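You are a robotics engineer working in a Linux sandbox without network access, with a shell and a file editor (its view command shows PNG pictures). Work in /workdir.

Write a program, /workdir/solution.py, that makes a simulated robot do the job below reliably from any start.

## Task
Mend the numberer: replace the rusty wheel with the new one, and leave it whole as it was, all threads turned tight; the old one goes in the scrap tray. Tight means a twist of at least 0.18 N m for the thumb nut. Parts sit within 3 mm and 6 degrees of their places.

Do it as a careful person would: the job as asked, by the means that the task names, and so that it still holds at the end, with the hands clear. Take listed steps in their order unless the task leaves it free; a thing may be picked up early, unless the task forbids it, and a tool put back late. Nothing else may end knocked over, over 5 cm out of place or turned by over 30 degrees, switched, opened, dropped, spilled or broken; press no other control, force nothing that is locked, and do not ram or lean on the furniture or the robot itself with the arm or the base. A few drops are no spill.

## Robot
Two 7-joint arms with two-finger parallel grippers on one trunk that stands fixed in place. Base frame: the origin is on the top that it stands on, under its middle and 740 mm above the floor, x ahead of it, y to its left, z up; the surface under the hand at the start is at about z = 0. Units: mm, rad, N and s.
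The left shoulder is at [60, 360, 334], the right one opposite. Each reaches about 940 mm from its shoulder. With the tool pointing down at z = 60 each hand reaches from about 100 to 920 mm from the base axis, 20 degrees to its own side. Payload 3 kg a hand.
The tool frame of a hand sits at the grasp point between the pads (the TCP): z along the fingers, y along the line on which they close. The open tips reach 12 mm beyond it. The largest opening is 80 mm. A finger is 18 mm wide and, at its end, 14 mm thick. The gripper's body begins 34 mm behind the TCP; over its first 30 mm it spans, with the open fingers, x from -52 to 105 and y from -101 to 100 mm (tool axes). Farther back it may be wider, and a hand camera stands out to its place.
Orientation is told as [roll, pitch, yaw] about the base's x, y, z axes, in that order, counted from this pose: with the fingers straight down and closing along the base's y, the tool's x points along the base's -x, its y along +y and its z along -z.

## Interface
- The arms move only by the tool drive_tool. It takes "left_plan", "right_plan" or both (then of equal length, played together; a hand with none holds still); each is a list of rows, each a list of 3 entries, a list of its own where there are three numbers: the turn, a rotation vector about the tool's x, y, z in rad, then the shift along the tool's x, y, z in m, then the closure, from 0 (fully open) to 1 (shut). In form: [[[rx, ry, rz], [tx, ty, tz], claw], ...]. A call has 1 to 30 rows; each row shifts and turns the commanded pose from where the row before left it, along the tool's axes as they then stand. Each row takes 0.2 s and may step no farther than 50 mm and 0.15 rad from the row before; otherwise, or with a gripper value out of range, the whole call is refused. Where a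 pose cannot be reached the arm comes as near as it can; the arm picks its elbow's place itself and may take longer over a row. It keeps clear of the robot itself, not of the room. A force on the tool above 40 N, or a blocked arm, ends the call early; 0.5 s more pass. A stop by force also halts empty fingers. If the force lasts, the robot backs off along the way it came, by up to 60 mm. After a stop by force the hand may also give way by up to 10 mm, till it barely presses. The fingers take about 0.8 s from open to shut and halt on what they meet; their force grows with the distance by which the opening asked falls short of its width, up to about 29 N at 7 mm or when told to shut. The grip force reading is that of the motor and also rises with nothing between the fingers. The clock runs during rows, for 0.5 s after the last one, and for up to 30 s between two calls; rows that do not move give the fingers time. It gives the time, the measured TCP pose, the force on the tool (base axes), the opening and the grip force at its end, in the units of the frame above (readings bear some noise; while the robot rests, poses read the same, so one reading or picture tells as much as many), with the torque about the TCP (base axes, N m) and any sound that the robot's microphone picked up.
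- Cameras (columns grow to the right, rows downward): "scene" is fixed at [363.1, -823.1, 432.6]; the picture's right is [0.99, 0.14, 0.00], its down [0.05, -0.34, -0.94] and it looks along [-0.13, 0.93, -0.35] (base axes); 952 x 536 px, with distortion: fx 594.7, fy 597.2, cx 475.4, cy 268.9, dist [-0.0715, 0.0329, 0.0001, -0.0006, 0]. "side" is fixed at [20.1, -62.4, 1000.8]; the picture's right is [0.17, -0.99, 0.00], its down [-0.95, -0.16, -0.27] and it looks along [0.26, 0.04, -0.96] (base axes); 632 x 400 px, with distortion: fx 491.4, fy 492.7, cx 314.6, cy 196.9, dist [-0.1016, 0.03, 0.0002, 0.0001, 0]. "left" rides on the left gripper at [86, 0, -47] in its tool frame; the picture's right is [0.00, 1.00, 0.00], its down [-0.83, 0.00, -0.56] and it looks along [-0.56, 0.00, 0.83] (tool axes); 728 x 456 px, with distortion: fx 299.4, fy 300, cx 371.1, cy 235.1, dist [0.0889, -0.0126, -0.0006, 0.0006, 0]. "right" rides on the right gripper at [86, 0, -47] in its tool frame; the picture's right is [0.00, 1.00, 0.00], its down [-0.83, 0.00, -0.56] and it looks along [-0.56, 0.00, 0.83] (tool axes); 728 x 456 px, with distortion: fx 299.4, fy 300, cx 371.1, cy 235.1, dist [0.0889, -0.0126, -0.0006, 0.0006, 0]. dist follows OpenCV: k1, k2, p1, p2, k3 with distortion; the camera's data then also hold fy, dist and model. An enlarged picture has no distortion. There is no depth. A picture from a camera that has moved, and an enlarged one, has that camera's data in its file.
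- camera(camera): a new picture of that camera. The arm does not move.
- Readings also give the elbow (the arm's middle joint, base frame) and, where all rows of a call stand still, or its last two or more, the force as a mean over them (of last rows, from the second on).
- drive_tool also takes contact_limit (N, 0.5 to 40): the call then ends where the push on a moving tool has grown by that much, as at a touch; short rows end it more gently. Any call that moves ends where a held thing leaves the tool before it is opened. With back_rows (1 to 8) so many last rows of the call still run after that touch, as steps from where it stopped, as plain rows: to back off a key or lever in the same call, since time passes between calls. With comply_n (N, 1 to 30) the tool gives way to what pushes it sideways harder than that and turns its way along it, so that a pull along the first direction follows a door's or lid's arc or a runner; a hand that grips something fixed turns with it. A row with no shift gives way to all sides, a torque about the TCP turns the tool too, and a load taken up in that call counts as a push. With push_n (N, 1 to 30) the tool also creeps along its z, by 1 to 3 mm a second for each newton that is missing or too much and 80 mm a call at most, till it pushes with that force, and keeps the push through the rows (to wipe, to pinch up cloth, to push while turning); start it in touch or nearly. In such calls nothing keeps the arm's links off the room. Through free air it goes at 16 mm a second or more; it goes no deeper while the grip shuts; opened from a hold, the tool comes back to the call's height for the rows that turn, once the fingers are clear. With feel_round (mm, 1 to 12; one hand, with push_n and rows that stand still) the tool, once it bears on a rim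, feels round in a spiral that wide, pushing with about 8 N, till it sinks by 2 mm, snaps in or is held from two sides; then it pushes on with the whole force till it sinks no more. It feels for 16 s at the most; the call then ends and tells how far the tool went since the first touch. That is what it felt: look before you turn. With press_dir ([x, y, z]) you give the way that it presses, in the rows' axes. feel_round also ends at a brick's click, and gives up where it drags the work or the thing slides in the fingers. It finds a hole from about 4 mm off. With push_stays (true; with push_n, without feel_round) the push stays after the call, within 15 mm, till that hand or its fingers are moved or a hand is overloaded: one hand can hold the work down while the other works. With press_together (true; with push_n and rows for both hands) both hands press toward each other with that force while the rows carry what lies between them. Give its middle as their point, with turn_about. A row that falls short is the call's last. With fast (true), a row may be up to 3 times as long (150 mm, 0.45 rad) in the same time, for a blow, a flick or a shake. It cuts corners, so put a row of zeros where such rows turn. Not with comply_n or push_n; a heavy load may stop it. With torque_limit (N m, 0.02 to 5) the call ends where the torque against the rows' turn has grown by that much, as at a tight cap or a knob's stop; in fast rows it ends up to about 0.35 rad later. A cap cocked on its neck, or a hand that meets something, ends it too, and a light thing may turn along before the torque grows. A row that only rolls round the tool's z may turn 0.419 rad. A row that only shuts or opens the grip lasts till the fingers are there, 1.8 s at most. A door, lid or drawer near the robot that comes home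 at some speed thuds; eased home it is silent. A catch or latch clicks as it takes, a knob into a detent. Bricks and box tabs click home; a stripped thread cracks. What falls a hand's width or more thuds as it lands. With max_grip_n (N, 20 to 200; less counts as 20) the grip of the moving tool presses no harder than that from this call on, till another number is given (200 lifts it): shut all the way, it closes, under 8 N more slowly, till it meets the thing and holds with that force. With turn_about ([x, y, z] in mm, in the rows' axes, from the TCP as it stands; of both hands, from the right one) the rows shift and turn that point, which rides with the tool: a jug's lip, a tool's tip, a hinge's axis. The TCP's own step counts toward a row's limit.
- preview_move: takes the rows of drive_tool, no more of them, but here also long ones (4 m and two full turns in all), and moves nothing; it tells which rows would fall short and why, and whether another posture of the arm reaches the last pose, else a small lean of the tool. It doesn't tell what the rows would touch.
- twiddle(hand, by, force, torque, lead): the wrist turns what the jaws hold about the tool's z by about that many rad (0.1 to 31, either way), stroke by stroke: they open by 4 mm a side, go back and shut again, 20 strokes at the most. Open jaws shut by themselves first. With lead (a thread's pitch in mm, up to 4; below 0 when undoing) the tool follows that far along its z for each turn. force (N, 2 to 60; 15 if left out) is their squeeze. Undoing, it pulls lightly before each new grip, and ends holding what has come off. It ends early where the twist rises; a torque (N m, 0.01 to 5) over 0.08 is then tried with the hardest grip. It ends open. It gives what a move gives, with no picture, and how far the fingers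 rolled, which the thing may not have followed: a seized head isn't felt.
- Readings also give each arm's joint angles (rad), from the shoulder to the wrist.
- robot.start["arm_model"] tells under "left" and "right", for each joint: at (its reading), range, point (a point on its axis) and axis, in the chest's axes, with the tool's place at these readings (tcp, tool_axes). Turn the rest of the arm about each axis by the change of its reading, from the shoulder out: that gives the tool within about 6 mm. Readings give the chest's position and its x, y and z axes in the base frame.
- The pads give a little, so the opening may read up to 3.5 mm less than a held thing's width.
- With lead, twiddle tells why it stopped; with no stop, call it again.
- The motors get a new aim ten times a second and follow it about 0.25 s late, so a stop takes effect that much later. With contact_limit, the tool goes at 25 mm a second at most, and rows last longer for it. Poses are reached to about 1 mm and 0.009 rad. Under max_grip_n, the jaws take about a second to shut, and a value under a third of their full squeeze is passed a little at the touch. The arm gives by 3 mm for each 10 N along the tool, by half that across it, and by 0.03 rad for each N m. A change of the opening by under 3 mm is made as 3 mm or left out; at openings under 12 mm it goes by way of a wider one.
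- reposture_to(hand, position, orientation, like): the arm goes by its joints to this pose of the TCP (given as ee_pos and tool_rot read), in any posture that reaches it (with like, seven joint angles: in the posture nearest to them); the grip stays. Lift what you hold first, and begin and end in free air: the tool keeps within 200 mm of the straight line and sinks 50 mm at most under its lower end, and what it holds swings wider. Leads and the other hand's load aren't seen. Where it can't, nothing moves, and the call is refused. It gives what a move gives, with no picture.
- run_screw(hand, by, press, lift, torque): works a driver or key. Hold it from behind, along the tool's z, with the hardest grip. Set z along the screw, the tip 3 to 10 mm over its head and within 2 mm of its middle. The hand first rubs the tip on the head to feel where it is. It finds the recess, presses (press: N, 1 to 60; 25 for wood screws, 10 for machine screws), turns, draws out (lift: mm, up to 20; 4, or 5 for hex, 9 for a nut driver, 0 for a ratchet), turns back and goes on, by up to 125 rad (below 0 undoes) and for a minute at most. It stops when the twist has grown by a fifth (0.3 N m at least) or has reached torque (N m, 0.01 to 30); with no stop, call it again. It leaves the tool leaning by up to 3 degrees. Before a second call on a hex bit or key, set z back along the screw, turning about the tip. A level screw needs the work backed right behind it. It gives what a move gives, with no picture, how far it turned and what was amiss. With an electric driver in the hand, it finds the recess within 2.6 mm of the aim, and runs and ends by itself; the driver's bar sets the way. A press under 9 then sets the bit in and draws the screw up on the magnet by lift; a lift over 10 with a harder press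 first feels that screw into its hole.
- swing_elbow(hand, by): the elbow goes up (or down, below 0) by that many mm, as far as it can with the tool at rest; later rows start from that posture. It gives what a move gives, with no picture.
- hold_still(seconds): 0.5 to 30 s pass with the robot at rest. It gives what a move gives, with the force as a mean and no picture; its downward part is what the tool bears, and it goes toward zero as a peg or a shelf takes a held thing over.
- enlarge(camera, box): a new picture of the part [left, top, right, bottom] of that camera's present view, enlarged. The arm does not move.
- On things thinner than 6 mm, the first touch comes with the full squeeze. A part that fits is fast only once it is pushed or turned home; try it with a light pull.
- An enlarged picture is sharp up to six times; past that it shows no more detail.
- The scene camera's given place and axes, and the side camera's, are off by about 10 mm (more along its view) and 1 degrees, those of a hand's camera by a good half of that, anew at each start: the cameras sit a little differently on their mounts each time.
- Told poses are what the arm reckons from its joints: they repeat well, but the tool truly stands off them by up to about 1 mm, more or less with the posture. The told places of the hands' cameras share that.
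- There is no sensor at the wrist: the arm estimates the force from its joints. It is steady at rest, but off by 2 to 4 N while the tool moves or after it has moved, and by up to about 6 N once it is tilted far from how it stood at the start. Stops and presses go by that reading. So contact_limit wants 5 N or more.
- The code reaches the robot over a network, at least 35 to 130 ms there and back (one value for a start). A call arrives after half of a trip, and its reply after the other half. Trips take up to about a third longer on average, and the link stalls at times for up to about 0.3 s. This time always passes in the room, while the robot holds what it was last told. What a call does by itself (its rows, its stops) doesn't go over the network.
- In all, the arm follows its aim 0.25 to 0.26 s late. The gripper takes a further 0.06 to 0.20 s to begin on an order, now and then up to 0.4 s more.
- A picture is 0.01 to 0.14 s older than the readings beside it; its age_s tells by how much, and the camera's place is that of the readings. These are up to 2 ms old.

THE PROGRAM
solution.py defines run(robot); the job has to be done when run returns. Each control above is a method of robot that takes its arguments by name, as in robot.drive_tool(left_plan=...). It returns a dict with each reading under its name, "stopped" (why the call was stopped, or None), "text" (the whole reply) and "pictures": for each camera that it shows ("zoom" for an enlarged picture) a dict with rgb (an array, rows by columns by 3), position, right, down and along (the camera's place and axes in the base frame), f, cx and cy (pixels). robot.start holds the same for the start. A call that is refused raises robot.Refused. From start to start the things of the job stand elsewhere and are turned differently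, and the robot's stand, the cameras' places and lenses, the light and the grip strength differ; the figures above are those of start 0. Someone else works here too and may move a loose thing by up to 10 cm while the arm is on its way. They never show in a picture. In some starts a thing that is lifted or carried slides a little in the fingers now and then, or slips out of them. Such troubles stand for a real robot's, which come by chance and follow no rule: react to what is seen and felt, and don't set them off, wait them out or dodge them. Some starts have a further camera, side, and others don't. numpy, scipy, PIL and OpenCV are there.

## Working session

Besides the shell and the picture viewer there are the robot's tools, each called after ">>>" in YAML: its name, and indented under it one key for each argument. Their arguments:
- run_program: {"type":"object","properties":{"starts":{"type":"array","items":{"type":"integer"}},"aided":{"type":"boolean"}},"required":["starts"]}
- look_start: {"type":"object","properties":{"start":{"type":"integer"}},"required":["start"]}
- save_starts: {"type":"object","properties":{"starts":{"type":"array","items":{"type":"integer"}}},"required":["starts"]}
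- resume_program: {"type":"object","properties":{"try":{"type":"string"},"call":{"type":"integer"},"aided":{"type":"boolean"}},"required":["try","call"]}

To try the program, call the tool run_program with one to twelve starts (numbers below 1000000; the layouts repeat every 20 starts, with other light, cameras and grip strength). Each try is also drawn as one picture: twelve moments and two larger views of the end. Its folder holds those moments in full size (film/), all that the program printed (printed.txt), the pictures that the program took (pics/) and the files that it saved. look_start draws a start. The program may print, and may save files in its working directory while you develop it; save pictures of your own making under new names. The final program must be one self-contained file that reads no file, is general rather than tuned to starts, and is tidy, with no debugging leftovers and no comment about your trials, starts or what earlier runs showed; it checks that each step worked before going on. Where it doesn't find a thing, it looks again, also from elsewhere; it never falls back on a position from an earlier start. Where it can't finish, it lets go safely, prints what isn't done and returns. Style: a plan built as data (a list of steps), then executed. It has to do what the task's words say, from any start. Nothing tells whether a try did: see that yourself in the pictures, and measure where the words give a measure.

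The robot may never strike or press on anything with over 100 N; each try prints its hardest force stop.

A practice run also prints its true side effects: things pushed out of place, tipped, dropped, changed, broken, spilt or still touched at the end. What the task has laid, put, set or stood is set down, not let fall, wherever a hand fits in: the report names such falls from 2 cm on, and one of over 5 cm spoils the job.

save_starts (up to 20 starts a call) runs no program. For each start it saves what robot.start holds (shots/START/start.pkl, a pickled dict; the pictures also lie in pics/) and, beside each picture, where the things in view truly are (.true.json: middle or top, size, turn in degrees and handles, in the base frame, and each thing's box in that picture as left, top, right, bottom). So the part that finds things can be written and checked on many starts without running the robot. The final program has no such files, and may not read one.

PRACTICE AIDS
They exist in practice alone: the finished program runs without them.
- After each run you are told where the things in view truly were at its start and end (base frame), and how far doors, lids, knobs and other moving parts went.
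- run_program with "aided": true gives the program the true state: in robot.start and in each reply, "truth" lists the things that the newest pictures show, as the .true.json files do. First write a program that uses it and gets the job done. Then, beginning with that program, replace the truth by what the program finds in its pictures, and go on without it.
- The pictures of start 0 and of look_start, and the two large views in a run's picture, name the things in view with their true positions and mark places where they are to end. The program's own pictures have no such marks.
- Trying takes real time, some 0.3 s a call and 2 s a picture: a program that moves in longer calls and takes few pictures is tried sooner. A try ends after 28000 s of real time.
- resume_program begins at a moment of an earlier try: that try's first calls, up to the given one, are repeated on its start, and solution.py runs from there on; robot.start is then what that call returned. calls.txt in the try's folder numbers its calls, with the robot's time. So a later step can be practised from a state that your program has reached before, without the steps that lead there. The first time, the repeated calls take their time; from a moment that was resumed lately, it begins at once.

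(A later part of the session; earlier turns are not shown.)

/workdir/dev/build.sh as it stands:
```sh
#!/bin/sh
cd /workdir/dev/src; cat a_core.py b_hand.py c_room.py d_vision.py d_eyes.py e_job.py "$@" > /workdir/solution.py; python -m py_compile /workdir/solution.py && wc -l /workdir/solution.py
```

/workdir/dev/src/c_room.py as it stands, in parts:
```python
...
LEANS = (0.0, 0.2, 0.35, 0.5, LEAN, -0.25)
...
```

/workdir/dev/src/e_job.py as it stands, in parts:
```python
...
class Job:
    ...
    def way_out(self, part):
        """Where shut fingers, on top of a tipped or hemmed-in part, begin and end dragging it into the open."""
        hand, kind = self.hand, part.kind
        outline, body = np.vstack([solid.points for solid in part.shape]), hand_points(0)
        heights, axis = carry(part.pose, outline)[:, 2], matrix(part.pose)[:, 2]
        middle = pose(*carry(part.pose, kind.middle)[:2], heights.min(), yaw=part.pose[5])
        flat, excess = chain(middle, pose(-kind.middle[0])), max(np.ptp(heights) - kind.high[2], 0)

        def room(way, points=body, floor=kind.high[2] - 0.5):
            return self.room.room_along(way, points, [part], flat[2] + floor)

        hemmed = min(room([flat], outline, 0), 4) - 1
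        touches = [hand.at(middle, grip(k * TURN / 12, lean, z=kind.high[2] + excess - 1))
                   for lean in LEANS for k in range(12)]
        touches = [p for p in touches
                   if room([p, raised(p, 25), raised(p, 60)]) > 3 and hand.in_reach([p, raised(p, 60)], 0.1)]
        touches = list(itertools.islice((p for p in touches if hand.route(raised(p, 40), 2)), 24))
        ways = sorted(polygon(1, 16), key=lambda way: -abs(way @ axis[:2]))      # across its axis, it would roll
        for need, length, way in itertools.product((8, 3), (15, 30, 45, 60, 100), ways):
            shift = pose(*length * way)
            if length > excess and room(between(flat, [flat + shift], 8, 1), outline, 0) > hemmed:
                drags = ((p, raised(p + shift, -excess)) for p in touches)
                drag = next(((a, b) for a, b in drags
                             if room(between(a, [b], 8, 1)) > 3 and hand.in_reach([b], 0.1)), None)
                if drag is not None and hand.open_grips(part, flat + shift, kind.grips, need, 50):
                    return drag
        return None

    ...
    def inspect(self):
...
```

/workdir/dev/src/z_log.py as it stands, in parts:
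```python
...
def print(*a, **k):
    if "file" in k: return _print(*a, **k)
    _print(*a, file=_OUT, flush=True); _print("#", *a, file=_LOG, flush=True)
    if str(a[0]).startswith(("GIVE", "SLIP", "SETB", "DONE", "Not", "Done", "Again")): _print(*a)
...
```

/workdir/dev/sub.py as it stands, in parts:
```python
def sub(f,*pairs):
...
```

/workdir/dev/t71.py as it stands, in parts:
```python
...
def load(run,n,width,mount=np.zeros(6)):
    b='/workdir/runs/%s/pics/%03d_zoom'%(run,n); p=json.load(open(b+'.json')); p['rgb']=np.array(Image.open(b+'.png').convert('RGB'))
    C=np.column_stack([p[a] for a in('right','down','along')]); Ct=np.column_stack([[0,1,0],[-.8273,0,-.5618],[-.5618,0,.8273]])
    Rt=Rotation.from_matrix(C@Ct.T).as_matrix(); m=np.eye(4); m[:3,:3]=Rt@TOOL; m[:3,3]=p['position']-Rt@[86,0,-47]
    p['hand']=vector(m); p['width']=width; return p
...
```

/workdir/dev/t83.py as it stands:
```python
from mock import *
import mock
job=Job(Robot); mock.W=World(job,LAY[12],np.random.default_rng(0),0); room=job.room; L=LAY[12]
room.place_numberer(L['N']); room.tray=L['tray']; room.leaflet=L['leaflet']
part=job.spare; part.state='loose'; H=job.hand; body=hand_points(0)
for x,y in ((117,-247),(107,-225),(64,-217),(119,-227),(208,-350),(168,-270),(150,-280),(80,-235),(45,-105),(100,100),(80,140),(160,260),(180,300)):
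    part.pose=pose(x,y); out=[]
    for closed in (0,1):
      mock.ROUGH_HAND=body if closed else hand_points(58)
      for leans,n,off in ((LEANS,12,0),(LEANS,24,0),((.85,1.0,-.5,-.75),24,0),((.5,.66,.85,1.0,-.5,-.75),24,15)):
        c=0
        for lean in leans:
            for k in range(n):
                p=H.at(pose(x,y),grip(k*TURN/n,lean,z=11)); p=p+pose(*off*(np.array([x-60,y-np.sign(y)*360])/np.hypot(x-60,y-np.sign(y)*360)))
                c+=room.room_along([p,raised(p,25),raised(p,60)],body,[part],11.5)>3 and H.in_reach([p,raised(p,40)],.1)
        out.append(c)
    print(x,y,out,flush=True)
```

```bash
cd /workdir/dev; sed -i 's/for leans,n,off in .*/for leans,n,off in ((LEANS,12,0),(LEANS,24,0),((.85,),24,0),((-.5,),24,0)):/; s/for closed in (0,1)/for closed in (0,)/' t83.py; OMP_NUM_THREADS=1 timeout 500 python t83.py; cat t78.py
```

```text
117 -247 [0, 0, 0, 0]
107 -225 [1, 1, 3, 0]
64 -217 [0, 0, 1, 0]
119 -227 [1, 2, 5, 0]
208 -350 [1, 2, np.int64(4), np.int64(4)]
168 -270 [0, 0, 6, 0]
150 -280 [0, 0, 0, 0]
80 -235 [0, 0, 0, 0]
45 -105 [2, 2, 1, 1]
100 100 [1, 1, 3, 0]
80 140 [0, 0, 1, 0]
160 260 [0, 0, 5, 0]
180 300 [0, 0, 2, 0]
from mock import *
import mock
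N=int(sys.argv[2]); pick=Job.pick; tot=collections.Counter(); OUT=sys.stdout
def hook(self,part):
    W=mock.W; keep=part.pose; H=self.hand; res=[]
    if part not in done:
      done.add(part); a0=H.aim; H.aim=L0=next(p for p in sorted(LOOKOUTS,key=lambda p:apart(p,keep)) if H.route(p,20))
      for _ in range(N):
        part.pose=q=W.spot(part,keep,100)
        if part.kind is BRIDGE: part.pose=q=np.r_[q[:5],keep[5]+W.rng.uniform(-.8,.8)]
        if self.room.clearance(carry(q,box_points(part.kind.low,part.kind.high)),[part]).min()<5: continue
        t=time.time(); c='g'
        H.aim=L0; g=self.choose_grip(part,3)
        if g is not None:
            H.aim=raised(H.at(q,g),40); part.held=inverse(g); part.state='held'; H.load=part; H.w=part.kind.width
            if not any(H.route(p,2) for p in (at_height(H.neutral,200),H.neutral)): c='X'
            part.state='loose'; H.load=None
        else:
            H.w=0; c='d' if self.way_out(part) else '-' if self.choose_grip(part,-3) is not None else '.'
        tot[c]+=1
        if c in '.-X' or time.time()-t>15: res.append((c,*q[:2].round().astype(int).tolist(),round(time.time()-t)))
      H.aim=a0
      if res: print(k,part.name,keep[:2].round(),res,flush=True,file=OUT)
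    part.pose=keep; return pick(self,part)
Job.pick=hook
for k in range(int(sys.argv[1]),20,2):
    done=set(); one(k,int(sys.argv[3]),0)
print(tot)
```

```bash
cd /workdir/dev; nproc; (OMP_NUM_THREADS=1 timeout 550 python mock.py 0 0 1 > o1.txt 2>&1 &  OMP_NUM_THREADS=1 timeout 550 python mock.py 2 0 1 > o2.txt 2>&1 & wait); tail -25 o1.txt; tail -25 o2.txt
```

```text
2
mean [  1.   259.9    5.51] max [  1.   306.    10.52]
mean [  1.   308.4    6.95] max [  1.   367.    11.38]
```

```bash
cd /workdir/dev; cp -r src src_v10; python - <<'E'
from sub import sub
import inspect; print(inspect.getsource(sub))
E
cat t49.py; cat o1.txt o2.txt
```

```text
def sub(f,*pairs):
    s=open('/workdir/dev/src/'+f).read()
    for a,b in pairs:
        if isinstance(a,tuple):
            i=s.index(a[0]); j=s.index(a[1],i) if a[1] else len(s); s=s[:i]+b+s[j:]
        else:
            assert s.count(a)==1,(f,a,s.count(a)); s=s.replace(a,b)
    open('/workdir/dev/src/'+f,'w').write(s)

from mock import *
import mock,signal
class TO(BaseException): pass
def h(*a): raise TO
signal.signal(signal.SIGALRM,h)
fp=Job.free_place; P=[]
def f(self,holder):
    t=time.time(); r=fp(self,holder)
    if holder is self.helper: P.append((*r[:2].round().astype(int).tolist(),round(time.time()-t)))
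    return r
Job.free_place=f
def flip_run(k):
    job=Job(Robot); mock.W=W=World(job,LAY[k],np.random.default_rng(k),0); out=io.StringIO(); t=time.time(); P.clear(); F.clear(); ok=None
    signal.alarm(60)
    try:
      with contextlib.redirect_stdout(out):
        job.carry_out(preparation(job)); plan=repair(job)
        def over(): W.over|={job.nut,job.wheels[3]}
        plan.insert(4,('x',over)); ok=job.carry_out(plan)
    except TO: ok='timeout'
    signal.alarm(0)
    print(k,ok,W.calls,'%.0fs'%(time.time()-t),P,np.abs(F).max(0).round(2),out.getvalue()[:100].replace('\n','|'),flush=True)
d0=MHand.drive; F=[]
def drive(s,way,**kw):
    if s.side=='right' and mock.W.calls>12:
        for p in way:
            j=s.arm.posture(p); F.append((9,0) if j is None else (j[3],s.arm.links(j)[0][3][1]))
    return d0(s,way,**kw)
MHand.drive=drive
for k in range(int(sys.argv[1]),20,2): flip_run(k)
mean [  1.   259.9    5.51] max [  1.   306.    10.52]
mean [  1.   308.4    6.95] max [  1.   367.    11.38]
```

```bash
cd /workdir/dev; python - <<'E'
from sub import sub
sub('e_job.py',("                   for lean in LEANS for k in range(12)]\n        touches = [p for p in touches\n","                   for lean in (*LEANS, 0.85) for k in range(12)]\n        touches = [p for p in touches\n"))
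E
./build.sh; (OMP_NUM_THREADS=1 timeout 560 python t49.py 0 > o1.txt 2>&1 &  OMP_NUM_THREADS=1 timeout 560 python t49.py 1 > o2.txt 2>&1 & wait); cat o1.txt o2.txt
```

```text
1683 /workdir/solution.py
0 True 466 14s [(210, 150, 2), (360, -200, 1)] [  2.82 490.75] 
2 True 436 12s [(410, -325, 1), (360, -225, 1)] [  2.91 491.57] 
4 True 441 22s [(185, 0, 1), (360, -225, 1)] [  2.82 506.23] 
6 True 417 10s [(160, 0, 1), (360, -225, 0)] [  2.95 551.66] 
8 True 423 12s [(385, 75, 0), (360, -200, 1)] [  2.82 484.5 ] 
10 True 458 23s [(185, 0, 1), (360, -225, 0)] [  2.82 506.23] 
12 True 489 17s [(160, 100, 1), (310, -150, 0)] [  2.82 507.51] 
14 True 420 9s [(485, 125, 0), (385, -175, 1)] [  2.88 484.5 ] 
16 True 407 8s [(385, -200, 0), (385, -175, 1)] [  2.93 529.58] 
18 True 407 6s [(410, -250, 0), (385, -225, 0)] [  2.95 516.49] 
1 True 445 16s [(185, 0, 1), (360, -225, 0)] [  2.82 506.23] 
3 True 440 13s [(410, -325, 1), (385, -225, 0)] [  2.91 491.57] 
5 True 413 8s [(260, -100, 0), (385, -225, 0)] [  2.82 502.01] 
7 True 427 18s [(160, 0, 1), (360, -225, 1)] [  2.95 551.66] 
9 True 416 7s [(435, -250, 0), (385, -225, 0)] [  2.88 494.33] 
11 True 428 12s [(385, -275, 1), (385, -175, 1)] [  2.92 511.3 ] 
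13 True 412 8s [(385, -225, 0), (385, -225, 1)] [  2.84 484.5 ] 
15 True 403 8s [(385, -275, 1), (385, -175, 1)] [  2.92 511.3 ] 
17 True 416 10s [(385, -275, 0), (385, -175, 1)] [  2.92 511.3 ] 
19 True 483 24s [(160, -125, 8), (235, -100, 0)] [  2.92 484.5 ] 
```

```bash
cd /workdir/dev; ./build.sh z_log.py
```

```text
1746 /workdir/solution.py
```

>>> run_program:
  starts: [112,110,72,104,118,106]
  aided: true

```text
start 112: the program ran to its end; ended at 841 s after 372 calls; force stops 0; side effects: none; picture: runs/049_start112/film.png
truly, at the start (base frame, mm): wheel middle [285.0, -25.0, 36.0], turned -90.0 degrees; wheel middle [285.0, -25.0, 48.0], turned -90.0 degrees; wheel middle [150.0, -210.0, 6.0], turned 15.0 degrees; wheel middle [285.0, -25.0, 72.0], turned -90.0 degrees; wheel middle [285.0, -25.0, 84.0], turned -90.0 degrees; brass bridge middle [306.0, -25.0, 96.0], turned -90.0 degrees; thumb nut middle [285.0, -25.0, 108.0], turned -90.0 degrees; rusty wheel middle [285.0, -25.0, 60.0], turned -90.0 degrees; scrap tray top [413.0, 299.0, 4.0], turned -102.0 degrees; numberer leaflet middle [511.0, -110.0, 133.0], turned -77.0 degrees; scrap tray middle [413.0, 299.0, 16.0], turned -102.0 degrees
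truly, at the end (base frame, mm): wheel middle [285.0, -25.0, 36.0], turned -90.0 degrees; wheel middle [285.0, -25.0, 48.0], turned -90.0 degrees; wheel middle [285.0, -25.0, 60.0], turned -90.0 degrees; wheel middle [285.0, -25.0, 72.0], turned -90.0 degrees; wheel middle [285.0, -26.0, 84.0], turned -90.0 degrees; brass bridge middle [306.0, -25.0, 96.0], turned -90.0 degrees; thumb nut middle [285.0, -25.0, 108.0], turned 4.0 degrees; rusty wheel middle [410.0, 300.0, 10.0], turned -6.0 degrees; scrap tray top [413.0, 299.0, 4.0], turned -102.0 degrees; numberer leaflet middle [511.0, -110.0, 133.0], turned -77.0 degrees; scrap tray middle [413.0, 299.0, 16.0], turned -102.0 degrees
Done: the numberer is mended and the rusty wheel lies in the scrap tray.

start 110: the program ran to its end; ended at 938 s after 447 calls; force stops 0; side effects: none; picture: runs/049_start110/film.png
truly, at the start (base frame, mm): wheel middle [335.0, -75.0, 36.0], turned -90.0 degrees; wheel middle [335.0, -75.0, 48.0], turned -90.0 degrees; wheel middle [199.0, -150.0, 6.0], turned 82.0 degrees; wheel middle [335.0, -75.0, 72.0], turned -90.0 degrees; wheel middle [335.0, -75.0, 84.0], turned -90.0 degrees; brass bridge middle [356.0, -75.0, 96.0], turned -90.0 degrees; thumb nut middle [335.0, -75.0, 108.0], turned -90.0 degrees; rusty wheel middle [335.0, -75.0, 60.0], turned -90.0 degrees; scrap tray top [336.0, 218.0, 4.0], turned -122.0 degrees; numberer leaflet middle [589.0, -114.0, 133.0], turned -101.0 degrees; scrap tray middle [336.0, 218.0, 16.0], turned -122.0 degrees
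truly, at the end (base frame, mm): wheel middle [335.0, -75.0, 36.0], turned -90.0 degrees; wheel middle [335.0, -75.0, 48.0], turned -90.0 degrees; wheel middle [335.0, -75.0, 60.0], turned -90.0 degrees; wheel middle [335.0, -75.0, 72.0], turned -90.0 degrees; wheel middle [335.0, -75.0, 84.0], turned -90.0 degrees; brass bridge middle [356.0, -75.0, 96.0], turned -90.0 degrees; thumb nut middle [335.0, -75.0, 108.0], turned -26.0 degrees; rusty wheel middle [334.0, 220.0, 10.0], turned -21.0 degrees; scrap tray top [336.0, 218.0, 4.0], turned -122.0 degrees; numberer leaflet middle [589.0, -114.0, 133.0], turned -101.0 degrees; scrap tray middle [336.0, 218.0, 16.0], turned -122.0 degrees
Again, as the new wheel has left the fingers.
Done: the numberer is mended and the rusty wheel lies in the scrap tray.

start 72: the program ran to its end; ended at 961 s after 450 calls; force stops 0; side effects: none; picture: runs/049_start72/film.png
truly, at the start (base frame, mm): wheel middle [285.0, -25.0, 36.0], turned -90.0 degrees; wheel middle [285.0, -25.0, 48.0], turned -90.0 degrees; wheel middle [150.0, -210.0, 6.0], turned 15.0 degrees; wheel middle [285.0, -25.0, 72.0], turned -90.0 degrees; wheel middle [285.0, -25.0, 84.0], turned -90.0 degrees; brass bridge middle [306.0, -25.0, 96.0], turned -90.0 degrees; thumb nut middle [285.0, -25.0, 108.0], turned -90.0 degrees; rusty wheel middle [285.0, -25.0, 60.0], turned -90.0 degrees; scrap tray top [413.0, 299.0, 4.0], turned -102.0 degrees; numberer leaflet middle [511.0, -110.0, 133.0], turned -77.0 degrees; scrap tray middle [413.0, 299.0, 16.0], turned -102.0 degrees
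truly, at the end (base frame, mm): wheel middle [285.0, -25.0, 36.0], turned -90.0 degrees; wheel middle [285.0, -25.0, 48.0], turned -90.0 degrees; wheel middle [285.0, -25.0, 60.0], turned -90.0 degrees; wheel middle [285.0, -25.0, 72.0], turned -90.0 degrees; wheel middle [285.0, -25.0, 84.0], turned -90.0 degrees; brass bridge middle [306.0, -26.0, 96.0], turned -90.0 degrees; thumb nut middle [285.0, -25.0, 108.0], turned -17.0 degrees; scrap tray top [413.0, 299.0, 4.0], turned -102.0 degrees; numberer leaflet middle [511.0, -110.0, 133.0], turned -77.0 degrees; scrap tray middle [413.0, 299.0, 16.0], turned -102.0 degrees
Again, as the wheel 3 has left the fingers.
Again, as the new wheel has left the fingers.
Done: the numberer is mended and the rusty wheel lies in the scrap tray.

start 104: the program ran to its end; ended at 1088 s after 520 calls; force stops 0; side effects: none; picture: runs/049_start104/film.png
truly, at the start (base frame, mm): wheel middle [335.0, -75.0, 36.0], turned -90.0 degrees; wheel middle [335.0, -75.0, 48.0], turned -90.0 degrees; wheel middle [159.0, -87.0, 6.0], turned -33.0 degrees; wheel middle [335.0, -75.0, 72.0], turned -90.0 degrees; wheel middle [335.0, -75.0, 84.0], turned -90.0 degrees; brass bridge middle [356.0, -75.0, 96.0], turned -90.0 degrees; thumb nut middle [335.0, -75.0, 108.0], turned -90.0 degrees; rusty wheel middle [335.0, -75.0, 60.0], turned -90.0 degrees; scrap tray top [253.0, 229.0, 4.0], turned -118.0 degrees; numberer leaflet middle [585.0, -65.0, 133.0], turned -81.0 degrees
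truly, at the end (base frame, mm): wheel middle [335.0, -75.0, 36.0], turned -90.0 degrees; wheel middle [335.0, -75.0, 48.0], turned -90.0 degrees; wheel middle [335.0, -76.0, 60.0], turned -90.0 degrees; wheel middle [335.0, -75.0, 72.0], turned -90.0 degrees; wheel middle [335.0, -75.0, 84.0], turned -90.0 degrees; brass bridge middle [356.0, -74.0, 96.0], turned -90.0 degrees; thumb nut middle [335.0, -75.0, 108.0], turned -152.0 degrees; rusty wheel middle [261.0, 225.0, 10.0], turned -7.0 degrees; scrap tray top [253.0, 229.0, 4.0], turned -118.0 degrees; numberer leaflet middle [585.0, -65.0, 133.0], turned -81.0 degrees; scrap tray middle [253.0, 229.0, 16.0], turned -118.0 degrees
Again, as the bridge has left the fingers.
Again, as the thumb nut has left the fingers.
Again, as the thumb nut did not go onto the spindle.
Done: the numberer is mended and the rusty wheel lies in the scrap tray.

start 118: the program ran to its end; ended at 858 s after 351 calls; force stops 0; side effects: none; picture: runs/049_start118/film.png
truly, at the start (base frame, mm): wheel middle [385.0, -75.0, 36.0], turned -90.0 degrees; wheel middle [385.0, -75.0, 48.0], turned -90.0 degrees; wheel middle [392.0, -203.0, 6.0], turned -26.0 degrees; wheel middle [385.0, -75.0, 72.0], turned -90.0 degrees; wheel middle [385.0, -75.0, 84.0], turned -90.0 degrees; brass bridge middle [406.0, -75.0, 96.0], turned -90.0 degrees; thumb nut middle [385.0, -75.0, 108.0], turned -90.0 degrees; rusty wheel middle [385.0, -75.0, 60.0], turned -90.0 degrees; scrap tray top [281.0, 212.0, 4.0], turned -64.0 degrees; numberer leaflet middle [654.0, -184.0, 133.0], turned -97.0 degrees
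truly, at the end (base frame, mm): wheel middle [385.0, -75.0, 36.0], turned -90.0 degrees; wheel middle [385.0, -75.0, 48.0], turned -90.0 degrees; wheel middle [385.0, -75.0, 60.0], turned -90.0 degrees; wheel middle [385.0, -76.0, 72.0], turned -90.0 degrees; wheel middle [385.0, -76.0, 84.0], turned -90.0 degrees; brass bridge middle [406.0, -75.0, 96.0], turned -90.0 degrees; thumb nut middle [385.0, -75.0, 108.0], turned 93.0 degrees; rusty wheel middle [279.0, 211.0, 10.0], turned 36.0 degrees; scrap tray top [281.0, 212.0, 4.0], turned -64.0 degrees; scrap tray middle [281.0, 212.0, 16.0], turned -64.0 degrees; numberer leaflet middle [654.0, -184.0, 133.0], turned -97.0 degrees
Again, as the bridge has left the fingers.
Done: the numberer is mended and the rusty wheel lies in the scrap tray.

start 106: the program ran to its end; ended at 814 s after 359 calls; force stops 0; side effects: none; picture: runs/049_start106/film.png
truly, at the start (base frame, mm): wheel middle [335.0, -75.0, 36.0], turned -90.0 degrees; wheel middle [335.0, -75.0, 48.0], turned -90.0 degrees; wheel middle [256.0, -203.0, 6.0], turned 120.0 degrees; wheel middle [335.0, -75.0, 72.0], turned -90.0 degrees; wheel middle [335.0, -75.0, 84.0], turned -90.0 degrees; brass bridge middle [356.0, -75.0, 96.0], turned -90.0 degrees; thumb nut middle [335.0, -75.0, 108.0], turned -90.0 degrees; rusty wheel middle [335.0, -75.0, 60.0], turned -90.0 degrees; scrap tray top [266.0, 165.0, 4.0], turned -107.0 degrees; numberer leaflet middle [576.0, -57.0, 133.0], turned -79.0 degrees
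truly, at the end (base frame, mm): wheel middle [335.0, -75.0, 36.0], turned -90.0 degrees; wheel middle [335.0, -75.0, 48.0], turned -90.0 degrees; wheel middle [335.0, -76.0, 60.0], turned -90.0 degrees; wheel middle [335.0, -75.0, 72.0], turned -90.0 degrees; wheel middle [334.0, -75.0, 84.0], turned -90.0 degrees; brass bridge middle [356.0, -75.0, 96.0], turned -90.0 degrees; thumb nut middle [335.0, -75.0, 108.0], turned -117.0 degrees; rusty wheel middle [266.0, 166.0, 10.0], turned -7.0 degrees; scrap tray top [266.0, 165.0, 4.0], turned -107.0 degrees; numberer leaflet middle [576.0, -57.0, 133.0], turned -79.0 degrees; scrap tray middle [266.0, 165.0, 16.0], turned -107.0 degrees
Done: the numberer is mended and the rusty wheel lies in the scrap tray.
```

```bash
cd /workdir/runs; ls 049_start112 | head -8; grep -v "^   pic" 049_start112/out.txt | cut -c1-170 | head -120
```

```text
calls.txt
film
film.png
moves.txt
out.txt
p000.pkl
p001.pkl
p002.pkl
STEP survey 14.9
    find_leaflet [362.01  79.62   0.     0.    -1.05   0.22]
    find_numberer [281.71 -23.03   0.    -0.    -0.    -0.01]
STEP inspect 18.1
   calibrate [285.15 -25.32   0.     0.     0.    -0.  ] [-4.44  4.39  3.07  3.24  6.44 -7.18]
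    find_leaflet [363.9   86.55   0.     0.    -1.05   0.23]
   digits 31 0 [0.33 0.63]
    read_stack True
    find_tray None
    find_tray [413.83 300.11   0.     0.     0.     1.36]
STEP locate ('new wheel', 'lost', '') 74.7
    find_tray [413.98 300.27   0.     0.     0.     1.36]
   fit [ 150.32 -209.79   -0.02    0.     -0.     -0.06] 0.89  from [ 150. -210.    0.    0.]
STEP lay_aside ('thumb nut', 'seated', '') 77.7
STEP locate ('thumb nut', 'seated', '') 77.7
STEP lift_off ('thumb nut', 'seated', '') 77.7
STEP twirl 94.7
    twirl it has come off its thread and is still held
STEP park ('thumb nut', 'held', '') 281.7
   in_hand True [ 0.46 -0.26  0.66  0.    0.06  0.  ] 
   fit [ 334.71 -175.39   -0.1    -0.      0.     -0.02] 0.67  from [ 335. -175.    0.   -0.]
    fit_tipped (array([ 335.69, -175.68,   -0.54,   -0.04,    0.14,    2.67]), np.float64(0.48689953790854756))
STEP lay_aside ('bridge', 'seated', '') 293.7
STEP locate ('bridge', 'seated', '') 293.7
STEP lift_off ('bridge', 'seated', '') 293.7
STEP park ('bridge', 'held', '') 311.3
   in_hand True [ 0.06 -0.37 -0.24  0.    0.04  0.  ] 
   fit [ 338.71 -275.56   -0.49    0.      0.     -0.  ] 0.86  from [ 339.   -274.99    0.     -0.  ]
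STEP lay_aside ('wheel 5', 'seated', '') 325.9
STEP locate ('wheel 5', 'seated', '') 325.9
STEP lift_off ('wheel 5', 'seated', '') 325.9
STEP park ('wheel 5', 'held', '') 346.1
   in_hand True [-0.24  0.32  0.3  -0.43  0.23  0.15] 
   fit [260.07 150.35  -0.33   0.     0.     3.14] 0.91  from [260.   150.     0.     3.14]
STEP lay_aside ('wheel 4', 'seated', '') 358.9
STEP locate ('wheel 4', 'seated', '') 358.9
STEP lift_off ('wheel 4', 'seated', '') 358.9
STEP park ('wheel 4', 'held', '') 374.9
   in_hand True [ 0.04  0.01 -0.15 -0.42  0.23  0.15] 
   fit [159.94 124.75  -0.29  -0.    -0.    -1.89] 0.91  from [160.   125.     0.    -1.89]
STEP scrap ('wheel 3', 'seated', '') 389.1
STEP locate ('wheel 3', 'seated', '') 389.1
STEP lift_off ('wheel 3', 'seated', '') 389.1
    find_tray [412.59 298.35   0.    -0.     0.     1.36]
   in_hand True [-1.01  0.21  0.35  0.12 -0.06 -0.04] 
   fit [409.64 299.54   3.9   -0.    -0.    -1.68] 0.7  from [412.58 298.04   4.    -1.72]
    fit_tipped (array([409.81, 299.16,   3.31,   0.02,   0.01,   2.71]), np.float64(0.7131196464867336))
    find_tray [412.29 298.32   0.    -0.     0.     1.36]
STEP fit ('new wheel', 'loose', 'unread') 437.7
STEP locate ('new wheel', 'loose', 'unread') 437.7
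STEP pick ('new wheel', 'loose', 'unread') 437.7
   fit [ 150.21 -209.32   -0.28   -0.      0.     -0.05] 0.92  from [ 150.32 -209.79    0.     -0.06]
STEP park ('new wheel', 'held', 'unread') 459.0
   digits 2 2 [0.33 0.54]
   in_hand True [  0.28   0.84   0.35  -0.05  16.6  -69.93] 
   fit [ 184.91 -149.58   -0.32   -0.     -0.     -1.89] 0.9  from [ 185.   -150.      0.     -1.89]
STEP pick ('new wheel', 'loose', '') 470.1
   fit [ 184.38 -149.3    -0.5    -0.     -0.     -1.89] 0.91  from [ 184.91 -149.58    0.     -1.89]
   in_hand True [-0.08  0.42 -0.1  -0.62  0.33  0.22] 
STEP slip_on ('new wheel', 'held', '') 498.4
    slip_on True
   fit [285.42 -24.77  53.94   0.    -0.     3.14] 0.89  from [285.15 -25.32  54.     3.14]
STEP fit ('wheel 4', 'loose', '') 512.0
STEP locate ('wheel 4', 'loose', '') 512.0
STEP pick ('wheel 4', 'loose', '') 512.0
   fit [159.67 125.4   -0.37  -0.    -0.    -1.88] 0.91  from [159.94 124.75   0.    -1.89]
   in_hand True [ 0.42  0.46 -0.08 -0.56  0.3   0.2 ] 
STEP slip_on ('wheel 4', 'held', '') 534.5
    slip_on True
   fit [284.6  -25.58  65.23  -0.     0.     3.1 ] 0.9  from [285.15 -25.32  66.     3.14]
STEP fit ('wheel 5', 'loose', '') 546.2
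STEP locate ('wheel 5', 'loose', '') 546.2
STEP pick ('wheel 5', 'loose', '') 546.2
   fit [260.19 150.35  -0.17   0.    -0.     3.14] 0.92  from [260.07 150.35   0.     3.14]
   in_hand True [-0.16  0.31 -0.17 -0.58  0.31  0.21] 
STEP slip_on ('wheel 5', 'held', '') 567.0
    slip_on True
   fit [285.13 -25.64  77.59  -0.     0.     3.16] 0.89  from [285.15 -25.32  78.     3.14]
STEP fit ('bridge', 'loose', '') 577.4
STEP locate ('bridge', 'loose', '') 577.4
STEP pick ('bridge', 'loose', '') 577.4
   fit [ 338.63 -274.9    -0.4    -0.      0.     -0.  ] 0.86  from [ 338.71 -275.56    0.     -0.  ]
   in_hand True [ 0.55 -0.29 -0.21  0.   -0.23  0.  ] 
STEP slip_on ('bridge', 'held', '') 602.6
    slip_on True
   fit [284.58 -25.01  91.05   0.     0.    -0.  ] 0.91  from [285.15 -25.32  91.    -0.  ]
STEP fit ('thumb nut', 'loose', '') 611.8
STEP locate ('thumb nut', 'loose', '') 611.8
STEP pick ('thumb nut', 'loose', '') 611.8
   fit [ 335.18 -174.71   -0.23    0.      0.      0.02] 0.71  from [ 334.71 -175.39    0.     -0.02]
    fit_tipped (array([ 336.22, -172.74,   19.94,    2.94,   -0.02,   -0.59]), np.float64(0.4394063605777001))
   in_hand True [-0.13 -0.16 -0.15  0.08 -0.05 -0.  ] 
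STEP slip_on ('thumb nut', 'held', '') 644.3
    slip_on True
STEP twirl 648.2
    twirl the twist at the wrist rose to the torque asked for
   fit [285.14 -25.43  99.5   -0.     0.     0.04] 0.66  from [285.15 -25.32 100.    -0.  ]
STEP tighten ('thumb nut', 'seated', '') 808.3
STEP fit ('thumb nut', 'seated', '') 808.3
STEP locate ('thumb nut', 'seated', '') 808.3
STEP twirl 814.1
    twirl the twist at the wrist rose to the torque asked for
Done: the numberer is mended and the rusty wheel lies in the scrap tray.
```

```bash
cd /workdir/runs; grep -n "Again" 049_start104/moves.txt; n=$(grep -n "thumb nut has left" 049_start104/moves.txt | head -1 | cut -d: -f1); sed -n "$((n-4)),\$p" 049_start104/moves.txt | cut -c1-330 | sed 's/ E \[.*Q \[[^]]*\]//' | grep -v reposture | head -110
```

```text
380:# Again, as the bridge has left the fingers.
457:# Again, as the thumb nut has left the fingers.
582:# Again, as the thumb nut did not go onto the spindle.
665.4 drive [] [ 360.72 -224.72  150.     -0.      0.     -1.62] err [-0.12  0.22 -0.1 ] [-1.  1.  0.] F [0.6, 0.0, 0.2] w 28.6   [([361.0, -226.0, 140.0], -92.0, 0)]
# Again, as the thumb nut has left the fingers.
# STEP back_off 669.0
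670.3 drive [] [ 346.2  -143.8   149.9     0.     -0.     -0.74] err [-0.3  0.3  0.1] [ 0.  0. -2.] F [0.0, -0.1, 1.3] w 43.5   
671.7 drive [] [ 346.2  -143.8   180.      0.     -0.     -0.74] err [-0.4  0.2  0.1] [ 0.  0. -2.] F [0.2, -0.9, 0.0] w 43.5   
# STEP fit ('thumb nut', 'lost', '') 671.7
# STEP locate ('thumb nut', 'lost', '') 671.7
674.7 drive [] [334.09 -74.27 165.     0.     0.5   -0.6 ] err [ 0.01  0.67 -0.3 ] [-7. -1. -3.] F [-0.1, -0.4, 1.7] w 43.5   
#    pic 46 on_spindle
#    fit [330.71 -72.32  99.46  -0.1   -0.03  -0.08] 0.0  from [334.09 -74.27 100.     0.  ]
#    fit [331.73 -71.46 106.12  -0.01   0.01  -0.02] 0.0  from [334.09 -74.27 108.6    0.  ]
676.4 drive [] [334.09 -74.27 165.     0.     0.5   -0.6 ] err [ 0.11  0.77 -0.2 ] [-5. -1. -3.] F [-0.2, -0.4, 1.7] w 80.0   
677.4 drive [] [334.09 -74.27 200.     0.     0.5   -0.6 ] err [-0.19  0.07  0.3 ] [-4. -1. -1.] F [-0.8, 0.8, 1.0] w 80.0   
#    pic 47 look_round
#     find_tray [249.27 236.74   0.    -0.    -0.     1.08]
#    pic 48 search
#    fit [ 350.06 -154.11   -0.07    0.     -0.      0.03] 0.69  from [ 351. -162.    0.    0.]
#     fit_tipped (array([ 352.62, -152.97,    0.31,    0.01,    0.16,   -2.7 ]), np.float64(0.7758356437152975))
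# STEP pick ('thumb nut', 'loose', '') 682.4
691.0 drive [] [400.  -70.  400.    0.    0.4   0. ] err [ 0.5 -0.3  0.2] [ 0.  3. -2.] F [-1.0, -1.2, 0.7] w 44.1   
700.5 drive [] [ 350.16 -157.08   55.12    0.      0.66   -1.54] err [ 0.04 -0.32  0.18] [-7.  3. -2.] F [2.1, -0.4, 2.7] w 44.1   
#    pic 49 sight
#    fit [ 349.21 -155.17   -0.24    0.     -0.      0.09] 0.59  from [ 350.06 -154.11    0.      0.03]
#     fit_tipped (array([ 349.79, -154.91,   -0.85,   -0.02,    0.04,   -2.97]), np.float64(0.6057115247111493))
705.9 drive [] [ 349.5  -158.18   55.12    0.      0.66   -1.48] err [0.1  0.18 0.48] [-3.  0. -1.] F [1.3, -0.5, 2.2] w 44.1   
710.0 drive ['contact_limit'] [ 349.49 -158.14   20.12    0.      0.66   -1.48] err [-0.29 -0.06  0.68] [-5.  0. -3.] F [-0.3, -0.5, 2.6] w 44.1   
711.2 drive [] [ 349.49 -158.14   20.12    0.      0.66   -1.48] err [-0.29 -0.06  0.78] [-5.  0. -3.] F [-0.3, -0.5, 2.6] w 28.1   
712.5 drive [] [ 349.49 -158.14   60.12    0.      0.66   -1.48] err [ 0.51 -0.26  0.58] [-5.  0. -3.] F [0.5, 0.3, 0.7] w 28.1   [([350.0, -156.0, 48.0], -6.0, 0)]
# STEP park ('thumb nut', 'held', '') 712.5
#    pic 50 in_hand
#    in_hand True [-0.08 -0.14 -0.13  0.07  0.    0.  ] 
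715.0 drive [] [ 360.15 -203.11   65.96    0.      0.66   -1.57] err [-0.35  0.31  0.04] [-4.  1.  1.] F [1.2, -0.4, -0.2] w 28.1   [([360.0, -200.0, 53.0], -11.0, 0)]
716.0 drive [] [ 360.15 -203.11   40.96    0.      0.66   -1.57] err [-0.35  0.41  0.04] [-4.  1.  1.] F [0.5, -0.1, 2.2] w 28.1   [([360.0, -200.0, 29.0], -11.0, 0)]
719.1 drive ['contact_limit'] [ 360.15 -203.11   20.86    0.      0.66   -1.57] err [ 0.15 -0.59  0.04] [-4.  1.  1.] F [0.6, 0.2, 3.5] w 28.1 stopped in row 12 (left hand): the force on the tool changed by as much as was asked; the commanded pose now lies on the r
720.3 drive [] [ 360.15 -203.11   20.86    0.      0.66   -1.57] err [-0.05  0.61  0.24] [-4.  1.  1.] F [0.7, -0.3, 2.6] w 44.1   
721.4 drive [] [ 360.15 -203.11   55.86    0.      0.66   -1.57] err [-0.05  0.71 -0.46] [-4.  1.  1.] F [0.0, 0.3, 0.4] w 44.1   
#    pic 51 sight
#    fit [ 359.84 -200.06   -0.28    0.      0.      0.05] 0.65  from [ 360. -200.    0.    0.]
#     fit_tipped (array([ 360.15, -199.46,   -0.28,   -0.04,    0.01,    2.9 ]), np.float64(0.6483268753698179))
# STEP pick ('thumb nut', 'loose', '') 721.4
726.6 drive [] [ 360.15 -203.11   55.86    0.      0.66   -1.57] err [-0.15  0.61 -0.36] [-4.  1.  1.] F [0.0, 0.2, 0.7] w 44.1   
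728.0 drive [] [ 360.15 -203.11  110.      0.      0.66   -1.57] err [0.05 0.21 0.  ] [-4. -1.  1.] F [1.1, 0.6, 0.5] w 44.1   
738.1 drive [] [ 359.85 -200.07   52.8    -0.     -0.     -4.13] err [ 0.05 -0.03  0.5 ] [ 0. -1.  4.] F [-0.9, 0.1, 1.3] w 44.1   
#    pic 52 sight
#    fit [ 359.54 -199.91    0.04    0.      0.      0.08] 0.68  from [ 359.84 -200.06    0.      0.05]
#     fit_tipped (array([ 360.56, -201.57,   19.71,    2.91,   -0.03,   -2.68]), np.float64(0.4231661887787108))
743.3 drive [] [ 359.55 -199.96   52.8    -0.     -0.     -4.11] err [-0.05  0.06  0.3 ] [ 0. -1. -3.] F [-0.5, 0.0, 0.9] w 44.1   
747.5 drive ['contact_limit'] [ 359.54 -199.93   17.8    -0.     -0.     -4.11] err [-0.04 -0.17  0.6 ] [ 2. -1. -3.] F [-0.6, -0.6, 2.2] w 44.1   
748.8 drive [] [ 359.54 -199.93   17.8    -0.     -0.     -4.11] err [-0.04 -0.17  0.7 ] [ 2. -1. -3.] F [-0.6, -0.6, 2.1] w 27.9   
750.2 drive [] [ 359.54 -199.93   57.8    -0.     -0.     -4.11] err [0.16 0.03 1.1 ] [ 0. -1. -3.] F [-0.1, -0.1, -0.2] w 28.3   [([360.0, -200.0, 49.0], -11.0, 0)]
751.6 drive [] [ 359.54 -199.93  150.     -0.     -0.     -4.11] err [-0.14  0.03  0.5 ] [ 0. -3. -3.] F [-1.0, -0.6, 0.2] w 27.9   [([360.0, -200.0, 140.0], -11.0, 0)]
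766.2 drive [] [333.99 -74.27 153.5    0.     0.     0.  ] err [ 0.01  0.37 -0.3 ] [ 0.  0. -4.] F [-0.8, -0.7, 1.2] w 27.9   [([335.0, -74.0, 143.0], -135.0, 0)]
#    pic 53 in_hand
#    in_hand True [-0.2   0.47 -0.34 -0.01 -0.01  0.  ] 
# STEP slip_on ('thumb nut', 'held', '') 766.2
768.1 drive [] [334.19 -74.73 134.84   0.    -0.     0.  ] err [0.11 0.03 0.16] [-2.  0. -4.] F [1.0, -0.3, 1.4] w 27.9   [([336.0, -75.0, 122.0], -135.0, 0)]
769.5 drive ['contact_limit'] [334.19 -74.73 130.38   0.    -0.     0.  ] err [-0.29  0.23  0.02] [-0.  0. -4.] F [-0.2, -0.2, 1.6] w 27.7 stopped in row 4 (left hand): the force on the tool changed by as much as was asked; the commanded pose now lies on the row's 
774.2 drive ['push_n', 'press_dir', 'feel_round'] [333.8  -74.5  130.3   -0.    -0.01  -0.  ] err [0. 0. 0.] [0. 0. 0.] F [-0.5, 0.3, 2.2] w 27.7 stopped in row 2 (left hand): it sank and bears again, or is held from two sides; the commanded pose is now the measure
775.5 drive ['contact_limit'] [333.8  -74.5  130.3   -0.    -0.01  -0.  ] err [0. 0. 0.] [0. 0. 0.] F [-0.4, 0.1, 2.0] w 27.7 stopped in row 3 (left hand): the force on the tool changed by as much as was asked; the commanded pose now lies on the row's line, as far 
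780.4 drive ['push_n', 'press_dir', 'feel_round'] [333.7  -74.5  130.3   -0.01  -0.01  -0.01] err [0. 0. 0.] [0. 0. 0.] F [0.0, 0.1, 1.6] w 27.7 stopped in row 2 (left hand): it sank and bears again, or is held from two sides; the commanded pose is now the measured
781.6 drive ['contact_limit'] [333.7  -74.5  130.3   -0.01  -0.01  -0.01] err [0. 0. 0.] [0. 0. 0.] F [-0.2, 0.2, 1.8] w 27.7 stopped in row 3 (left hand): the force on the tool changed by as much as was asked; the commanded pose now lies on the row's line, as far 
786.1 drive ['push_n', 'press_dir', 'feel_round'] [333.6  -74.4  130.3   -0.01  -0.02  -0.01] err [0. 0. 0.] [0. 0. 0.] F [0.8, -0.8, 0.5] w 27.7 stopped in row 2 (left hand): it sank and bears again, or is held from two sides; the commanded pose is now the measure
787.4 drive ['contact_limit'] [333.6  -74.4  130.3   -0.01  -0.02  -0.01] err [0. 0. 0.] [0. 0. 0.] F [0.2, -0.1, 1.6] w 27.7 stopped in row 3 (left hand): the force on the tool changed by as much as was asked; the commanded pose now lies on the row's line, as far 
791.9 drive ['push_n', 'press_dir', 'feel_round'] [333.5  -74.4  130.2   -0.01  -0.03   0.  ] err [0. 0. 0.] [0. 0. 0.] F [0.4, -0.9, 1.5] w 27.7 stopped in row 2 (left hand): it sank and bears again, or is held from two sides; the commanded pose is now the measure
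793.2 drive ['contact_limit'] [333.5  -74.4  130.2   -0.01  -0.03   0.  ] err [0. 0. 0.] [0. 0. 0.] F [0.2, -0.8, 1.5] w 27.7 stopped in row 3 (left hand): the force on the tool changed by as much as was asked; the commanded pose now lies on the row's line, as far 
806.3 drive ['push_n', 'press_dir', 'feel_round'] [333.5  -74.5  130.    -0.    -0.03   0.01] err [0. 0. 0.] [0. 0. 0.] F [-0.5, -0.2, 1.2] w 27.7 stopped in row 2 (left hand): it sank and bears again, or is held from two sides; the commanded pose is now the measur
807.6 drive ['contact_limit'] [333.5  -74.5  130.    -0.    -0.03   0.01] err [0. 0. 0.] [0. 0. 0.] F [-0.5, -0.2, 1.8] w 27.7 stopped in row 3 (left hand): the force on the tool changed by as much as was asked; the commanded pose now lies on the row's line, as far
813.0 drive ['push_n', 'press_dir', 'feel_round'] [333.5  -74.5  130.    -0.    -0.03   0.  ] err [0. 0. 0.] [0. 0. 0.] F [-0.5, -0.2, 1.1] w 27.7 stopped in row 2 (left hand): it sank and bears again, or is held from two sides; the commanded pose is now the measur
#     slip_on False
814.2 drive [] [333.5  -74.5  153.5   -0.    -0.03   0.  ] err [-0.3  0.2  0.4] [1. 3. 0.] F [0.1, 0.4, -0.4] w 27.7   [([335.0, -75.0, 140.0], -135.0, 0)]
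# STEP park ('thumb nut', 'held', '') 814.2
#    pic 54 in_hand
#    in_hand True [-1.89 -0.02 -3.2   0.12  0.07  0.  ] 
815.5 drive [] [333.5  -74.5  150.    -0.    -0.03   0.  ] err [-0.2  0.1  0.2] [0. 2. 0.] F [0.7, 0.1, 1.1] w 27.7   [([335.0, -75.0, 136.0], -135.0, 0)]
830.7 drive [] [ 359.37 -198.     67.03    0.      0.     -4.19] err [-0.47 -0.1   0.27] [-2.  2.  4.] F [-1.0, 0.0, 1.0] w 27.5   [([360.0, -198.0, 50.0], -15.0, 2)]
831.7 drive [] [ 359.37 -198.     42.03    0.      0.     -4.19] err [-0.27 -0.1   0.37] [-2.  2.  4.] F [0.6, -1.0, 1.1] w 27.5   [([360.0, -198.0, 25.0], -15.0, 2)]
834.2 drive ['contact_limit'] [ 359.37 -198.     25.83    0.      0.     -4.19] err [-0.07  0.2  -0.03] [-2. -0.  4.] F [0.0, -0.5, 2.3] w 27.5 stopped in row 10 (left hand): the force on the tool changed by as much as was asked; the commanded pose now lies on the 
835.4 drive [] [ 359.37 -198.     25.83    0.      0.     -4.19] err [-0.07  0.2  -0.03] [-2. -0.  4.] F [0.3, -0.7, 1.8] w 43.7   
836.5 drive [] [ 359.37 -198.     60.83    0.      0.     -4.19] err [-0.67  0.1  -0.03] [-2. -0.  4.] F [-0.1, -0.2, 0.5] w 43.7   
#    pic 55 sight
#    fit [ 359.52 -197.64   -0.13    0.      0.     -0.03] 0.71  from [ 360. -200.    0.    0.]
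#     fit_tipped (array([ 361.13, -200.57,   19.15,    2.81,    0.01,   -2.6 ]), np.float64(0.4235827072218579))
# Again, as the thumb nut did not go onto the spindle.
# STEP back_off 836.5
844.2 drive [] [ 359.37 -198.    180.      0.      0.     -4.19] err [-0.07  1.   -0.4 ] [-2.  2.  4.] F [-0.4, -0.1, 0.9] w 43.7   
845.1 drive [] [ 359.3  -197.    200.     -0.      0.     -4.18] err [-0.2 -0.5 -0.1] [ 0. -2.  0.] F [-0.5, -0.7, 0.3] w 43.7   
# STEP fit ('thumb nut', 'loose', '') 856.2
# STEP locate ('thumb nut', 'loose', '') 856.2
# STEP pick ('thumb nut', 'loose', '') 856.2
857.1 drive [] [350.    0.  200.    0.    0.3  -0.8] err [-0.3 -0.5  0.2] [-3.  3. -3.] F [0.6, -0.9, 1.8] w 43.7   
870.1 drive [] [ 359.52 -197.64   52.8     0.     -0.     -4.22] err [-0.52 -0.36  0.6 ] [-0.  0.  0.] F [-0.6, -0.5, 1.7] w 43.7   
#    pic 56 sight
#    fit [ 359.21 -197.53    0.01    0.      0.     -0.07] 0.71  from [ 359.52 -197.64    0.     -0.03]
#     fit_tipped (array([ 359.83, -199.35,    1.71,   -0.06,    0.11,   -1.24]), np.float64(0.41728536488790485))
875.2 drive [] [ 359.23 -197.55   52.8     0.     -0.     -4.26] err [-0.53 -0.25  0.1 ] [-0.  1.  3.] F [0.1, -0.7, 1.3] w 43.7   
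879.4 drive ['contact_limit'] [ 359.22 -197.54   17.8     0.     -0.     -4.26] err [0.48 0.34 1.3 ] [-0.  1.  3.] F [-0.1, 0.2, 0.7] w 43.7   
880.7 drive [] [ 359.22 -197.54   17.8     0.     -0.     -4.26] err [0.48 0.34 1.3 ] [-0.  1.  3.] F [0.0, 0.1, 0.8] w 28.1   
882.1 drive [] [ 359.22 -197.54   57.8     0.     -0.     -4.26] err [-0.22  0.14  1.2 ] [-0. -1.  3.] F [0.2, -0.9, -0.2] w 28.1   [([360.0, -198.0, 48.0], -15.0, 0)]
883.5 drive [] [ 359.22 -197.54  150.      0.     -0.     -4.26] err [-0.12  0.74  0.  ] [-0. -1.  3.] F [-0.3, -1.2, 0.4] w 28.1   [([360.0, -197.0, 140.0], -15.0, 0)]
898.3 drive [] [334.17 -74.27 154.1    0.     0.     0.  ] err [ 0.23 -0.13  0.1 ] [0. 2. 2.] F [0.3, -1.1, -0.9] w 28.1   [([335.0, -75.0, 144.0], -131.0, 0)]
#    pic 57 in_hand
#    in_hand True [-0.37  0.31 -0.57 -0.11 -0.07  0.  ] 
# STEP slip_on ('thumb nut', 'held', '') 898.3
900.1 drive [] [334.5  -74.58 135.67  -0.    -0.     0.  ] err [ 0.4  -0.32  0.23] [-2.  4.  2.] F [0.1, -2.0, 1.0] w 28.1   [([335.0, -75.0, 125.0], -131.0, 0)]
901.7 drive ['contact_limit'] [334.5  -74.58 126.27  -0.    -0.     0.  ] err [-0.2  -0.02  0.53] [0. 5. 2.] F [-0.7, 0.1, 3.9] w 28.1   [([335.0, -75.0, 116.0], -132.0, 0)]
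#     slip_on True
# STEP twirl 901.7
967.1 twiddle ['by', 'force', 'lead', 'torque'] [334.2  -74.8  123.6    0.     0.01  -5.07] err [0. 0. 0.] [0. 0. 0.] F [-1.0, -0.8, 1.0] w 44.1  [('fingers rolled', 20.769), ('strokes', 7)] 
1028.8 twiddle ['by', 'force', 'lead', 'torque'] [334.2  -74.8  122.     0.    -0.01  -5.08] err [0. 0. 0.] [0. 0. 0.] F [-1.3, -1.2, 1.0] w 44.3  [('fingers rolled', 15.708), ('strokes', 6)] 
1052.0 twiddle ['by', 'force', 'lead', 'torque'] [333.8  -74.7  121.2    0.     0.01  -3.14] err [0. 0. 0.] [0. 0. 0.] F [0.7, -0.7, 1.3] w 44.1 the twist at the wrist rose to the torque asked for [('fingers rolled', 1.117), ('strokes', 3)] 
```

```bash
cd /workdir/runs; ls -d *start112; d=$(ls -d *start112 | head -1); ls $d; cat $d/printed.txt | head -30; wc -l $d/calls.txt; grep -n "enlarge" $d/calls.txt | cut -c1-120 | head -50; cat ../dev/src/x_survey.py; python -c "
import numpy as np; print(np.load('/workdir/dev/m112.npy'))"
```

```text
044_start112
049_start112
calls.txt
film
film.png
pics
printed.txt
solution.py
Again, as the new wheel is not where it was.
Again, as there is no room to take the new wheel.
Again, as there is no room to take the new wheel.
Again, as there is no room to take the new wheel.
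Again, as there is no room to take the new wheel.
Again, as there is no room to take the new wheel.
Again, as the wheel 4 is not where it was.
Again, as there is no room to take the wheel 4.
Again, as there is no room to take the wheel 4.
Again, as there is no room to take the wheel 4.
Again, as there is no room to take the wheel 4.
Again, as there is no room to take the wheel 4.
Again, as there is no room to take the wheel 4.
Again, as there is no room to take the wheel 4.
Again, as there is no room to take the wheel 4.
Again, as there is no room to take the wheel 4.
Again, as there is no room to take the wheel 4.
Again, as there is no room to take the wheel 4.
Not done, as there is no room to take the wheel 4: put on the wheel 4; put on the wheel 5; put on the bridge; put on the thumb nut; tighten the thumb nut
1028 044_start112/calls.txt
15:15 16.3 s enlarge
18:18 18.8 s enlarge
19:19 19.5 s enlarge
25:25 25.8 s enlarge
29:29 29.8 s enlarge
32:32 32.3 s enlarge
37:37 39.3 s enlarge
40:40 41.7 s enlarge
45:45 47.3 s enlarge
49:49 50.8 s enlarge
55:55 57.4 s enlarge
67:67 72.2 s enlarge
71:71 76.3 s enlarge
72:72 77.5 s enlarge
89:89 279.2 s enlarge
98:98 291.0 s enlarge
108:108 308.5 s enlarge
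119:119 324.0 s enlarge
133:133 343.9 s enlarge
143:143 356.4 s enlarge
154:154 372.2 s enlarge
165:165 385.8 s enlarge
181:181 407.9 s enlarge
182:182 408.8 s enlarge
192:192 423.4 s enlarge
198:198 433.6 s enlarge
208:208 445.9 s enlarge
219:219 463.1 s enlarge
220:220 464.2 s enlarge
234:234 480.5 s enlarge
235:235 481.7 s enlarge
236:236 486.0 s enlarge
237:237 490.8 s enlarge
238:238 495.5 s enlarge
239:239 500.6 s enlarge
240:240 505.2 s enlarge
241:241 510.1 s enlarge
242:242 515.4 s enlarge
243:243 523.2 s enlarge
244:244 529.9 s enlarge
247:247 538.5 s enlarge
248:248 539.9 s enlarge
249:249 544.6 s enlarge
250:250 549.7 s enlarge
251:251 554.4 s enlarge
252:252 559.1 s enlarge
253:253 563.4 s enlarge
254:254 568.5 s enlarge
255:255 573.5 s enlarge
256:256 582.4 s enlarge
def run(robot):
    h, o = Hand(robot, "left"), Hand(robot, "right")
    o.move(at_height(o.aim, 480), pose(360, -450, 550)); h.move(at_height(h.aim, 420))
    for p in (pose(400, 70, 400, lean=.4), pose(400, -70, 400, lean=.4)):
        h.move(at_height(p, 420), p)
        r = robot.enlarge(camera="left", box=[0, 0, 728, 456]); dev_keep("survey", r["pictures"]["zoom"], h, r["truth"] + [t for t in robot.start["truth"] if "leaflet" in t["name"]])
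    r = robot.camera(camera="left"); dev_keep("raw", r["pictures"]["left"], h, r["truth"])
[-4.17451874  4.46329309  2.89364809  3.07356924  5.94253056 -6.31729973]
```

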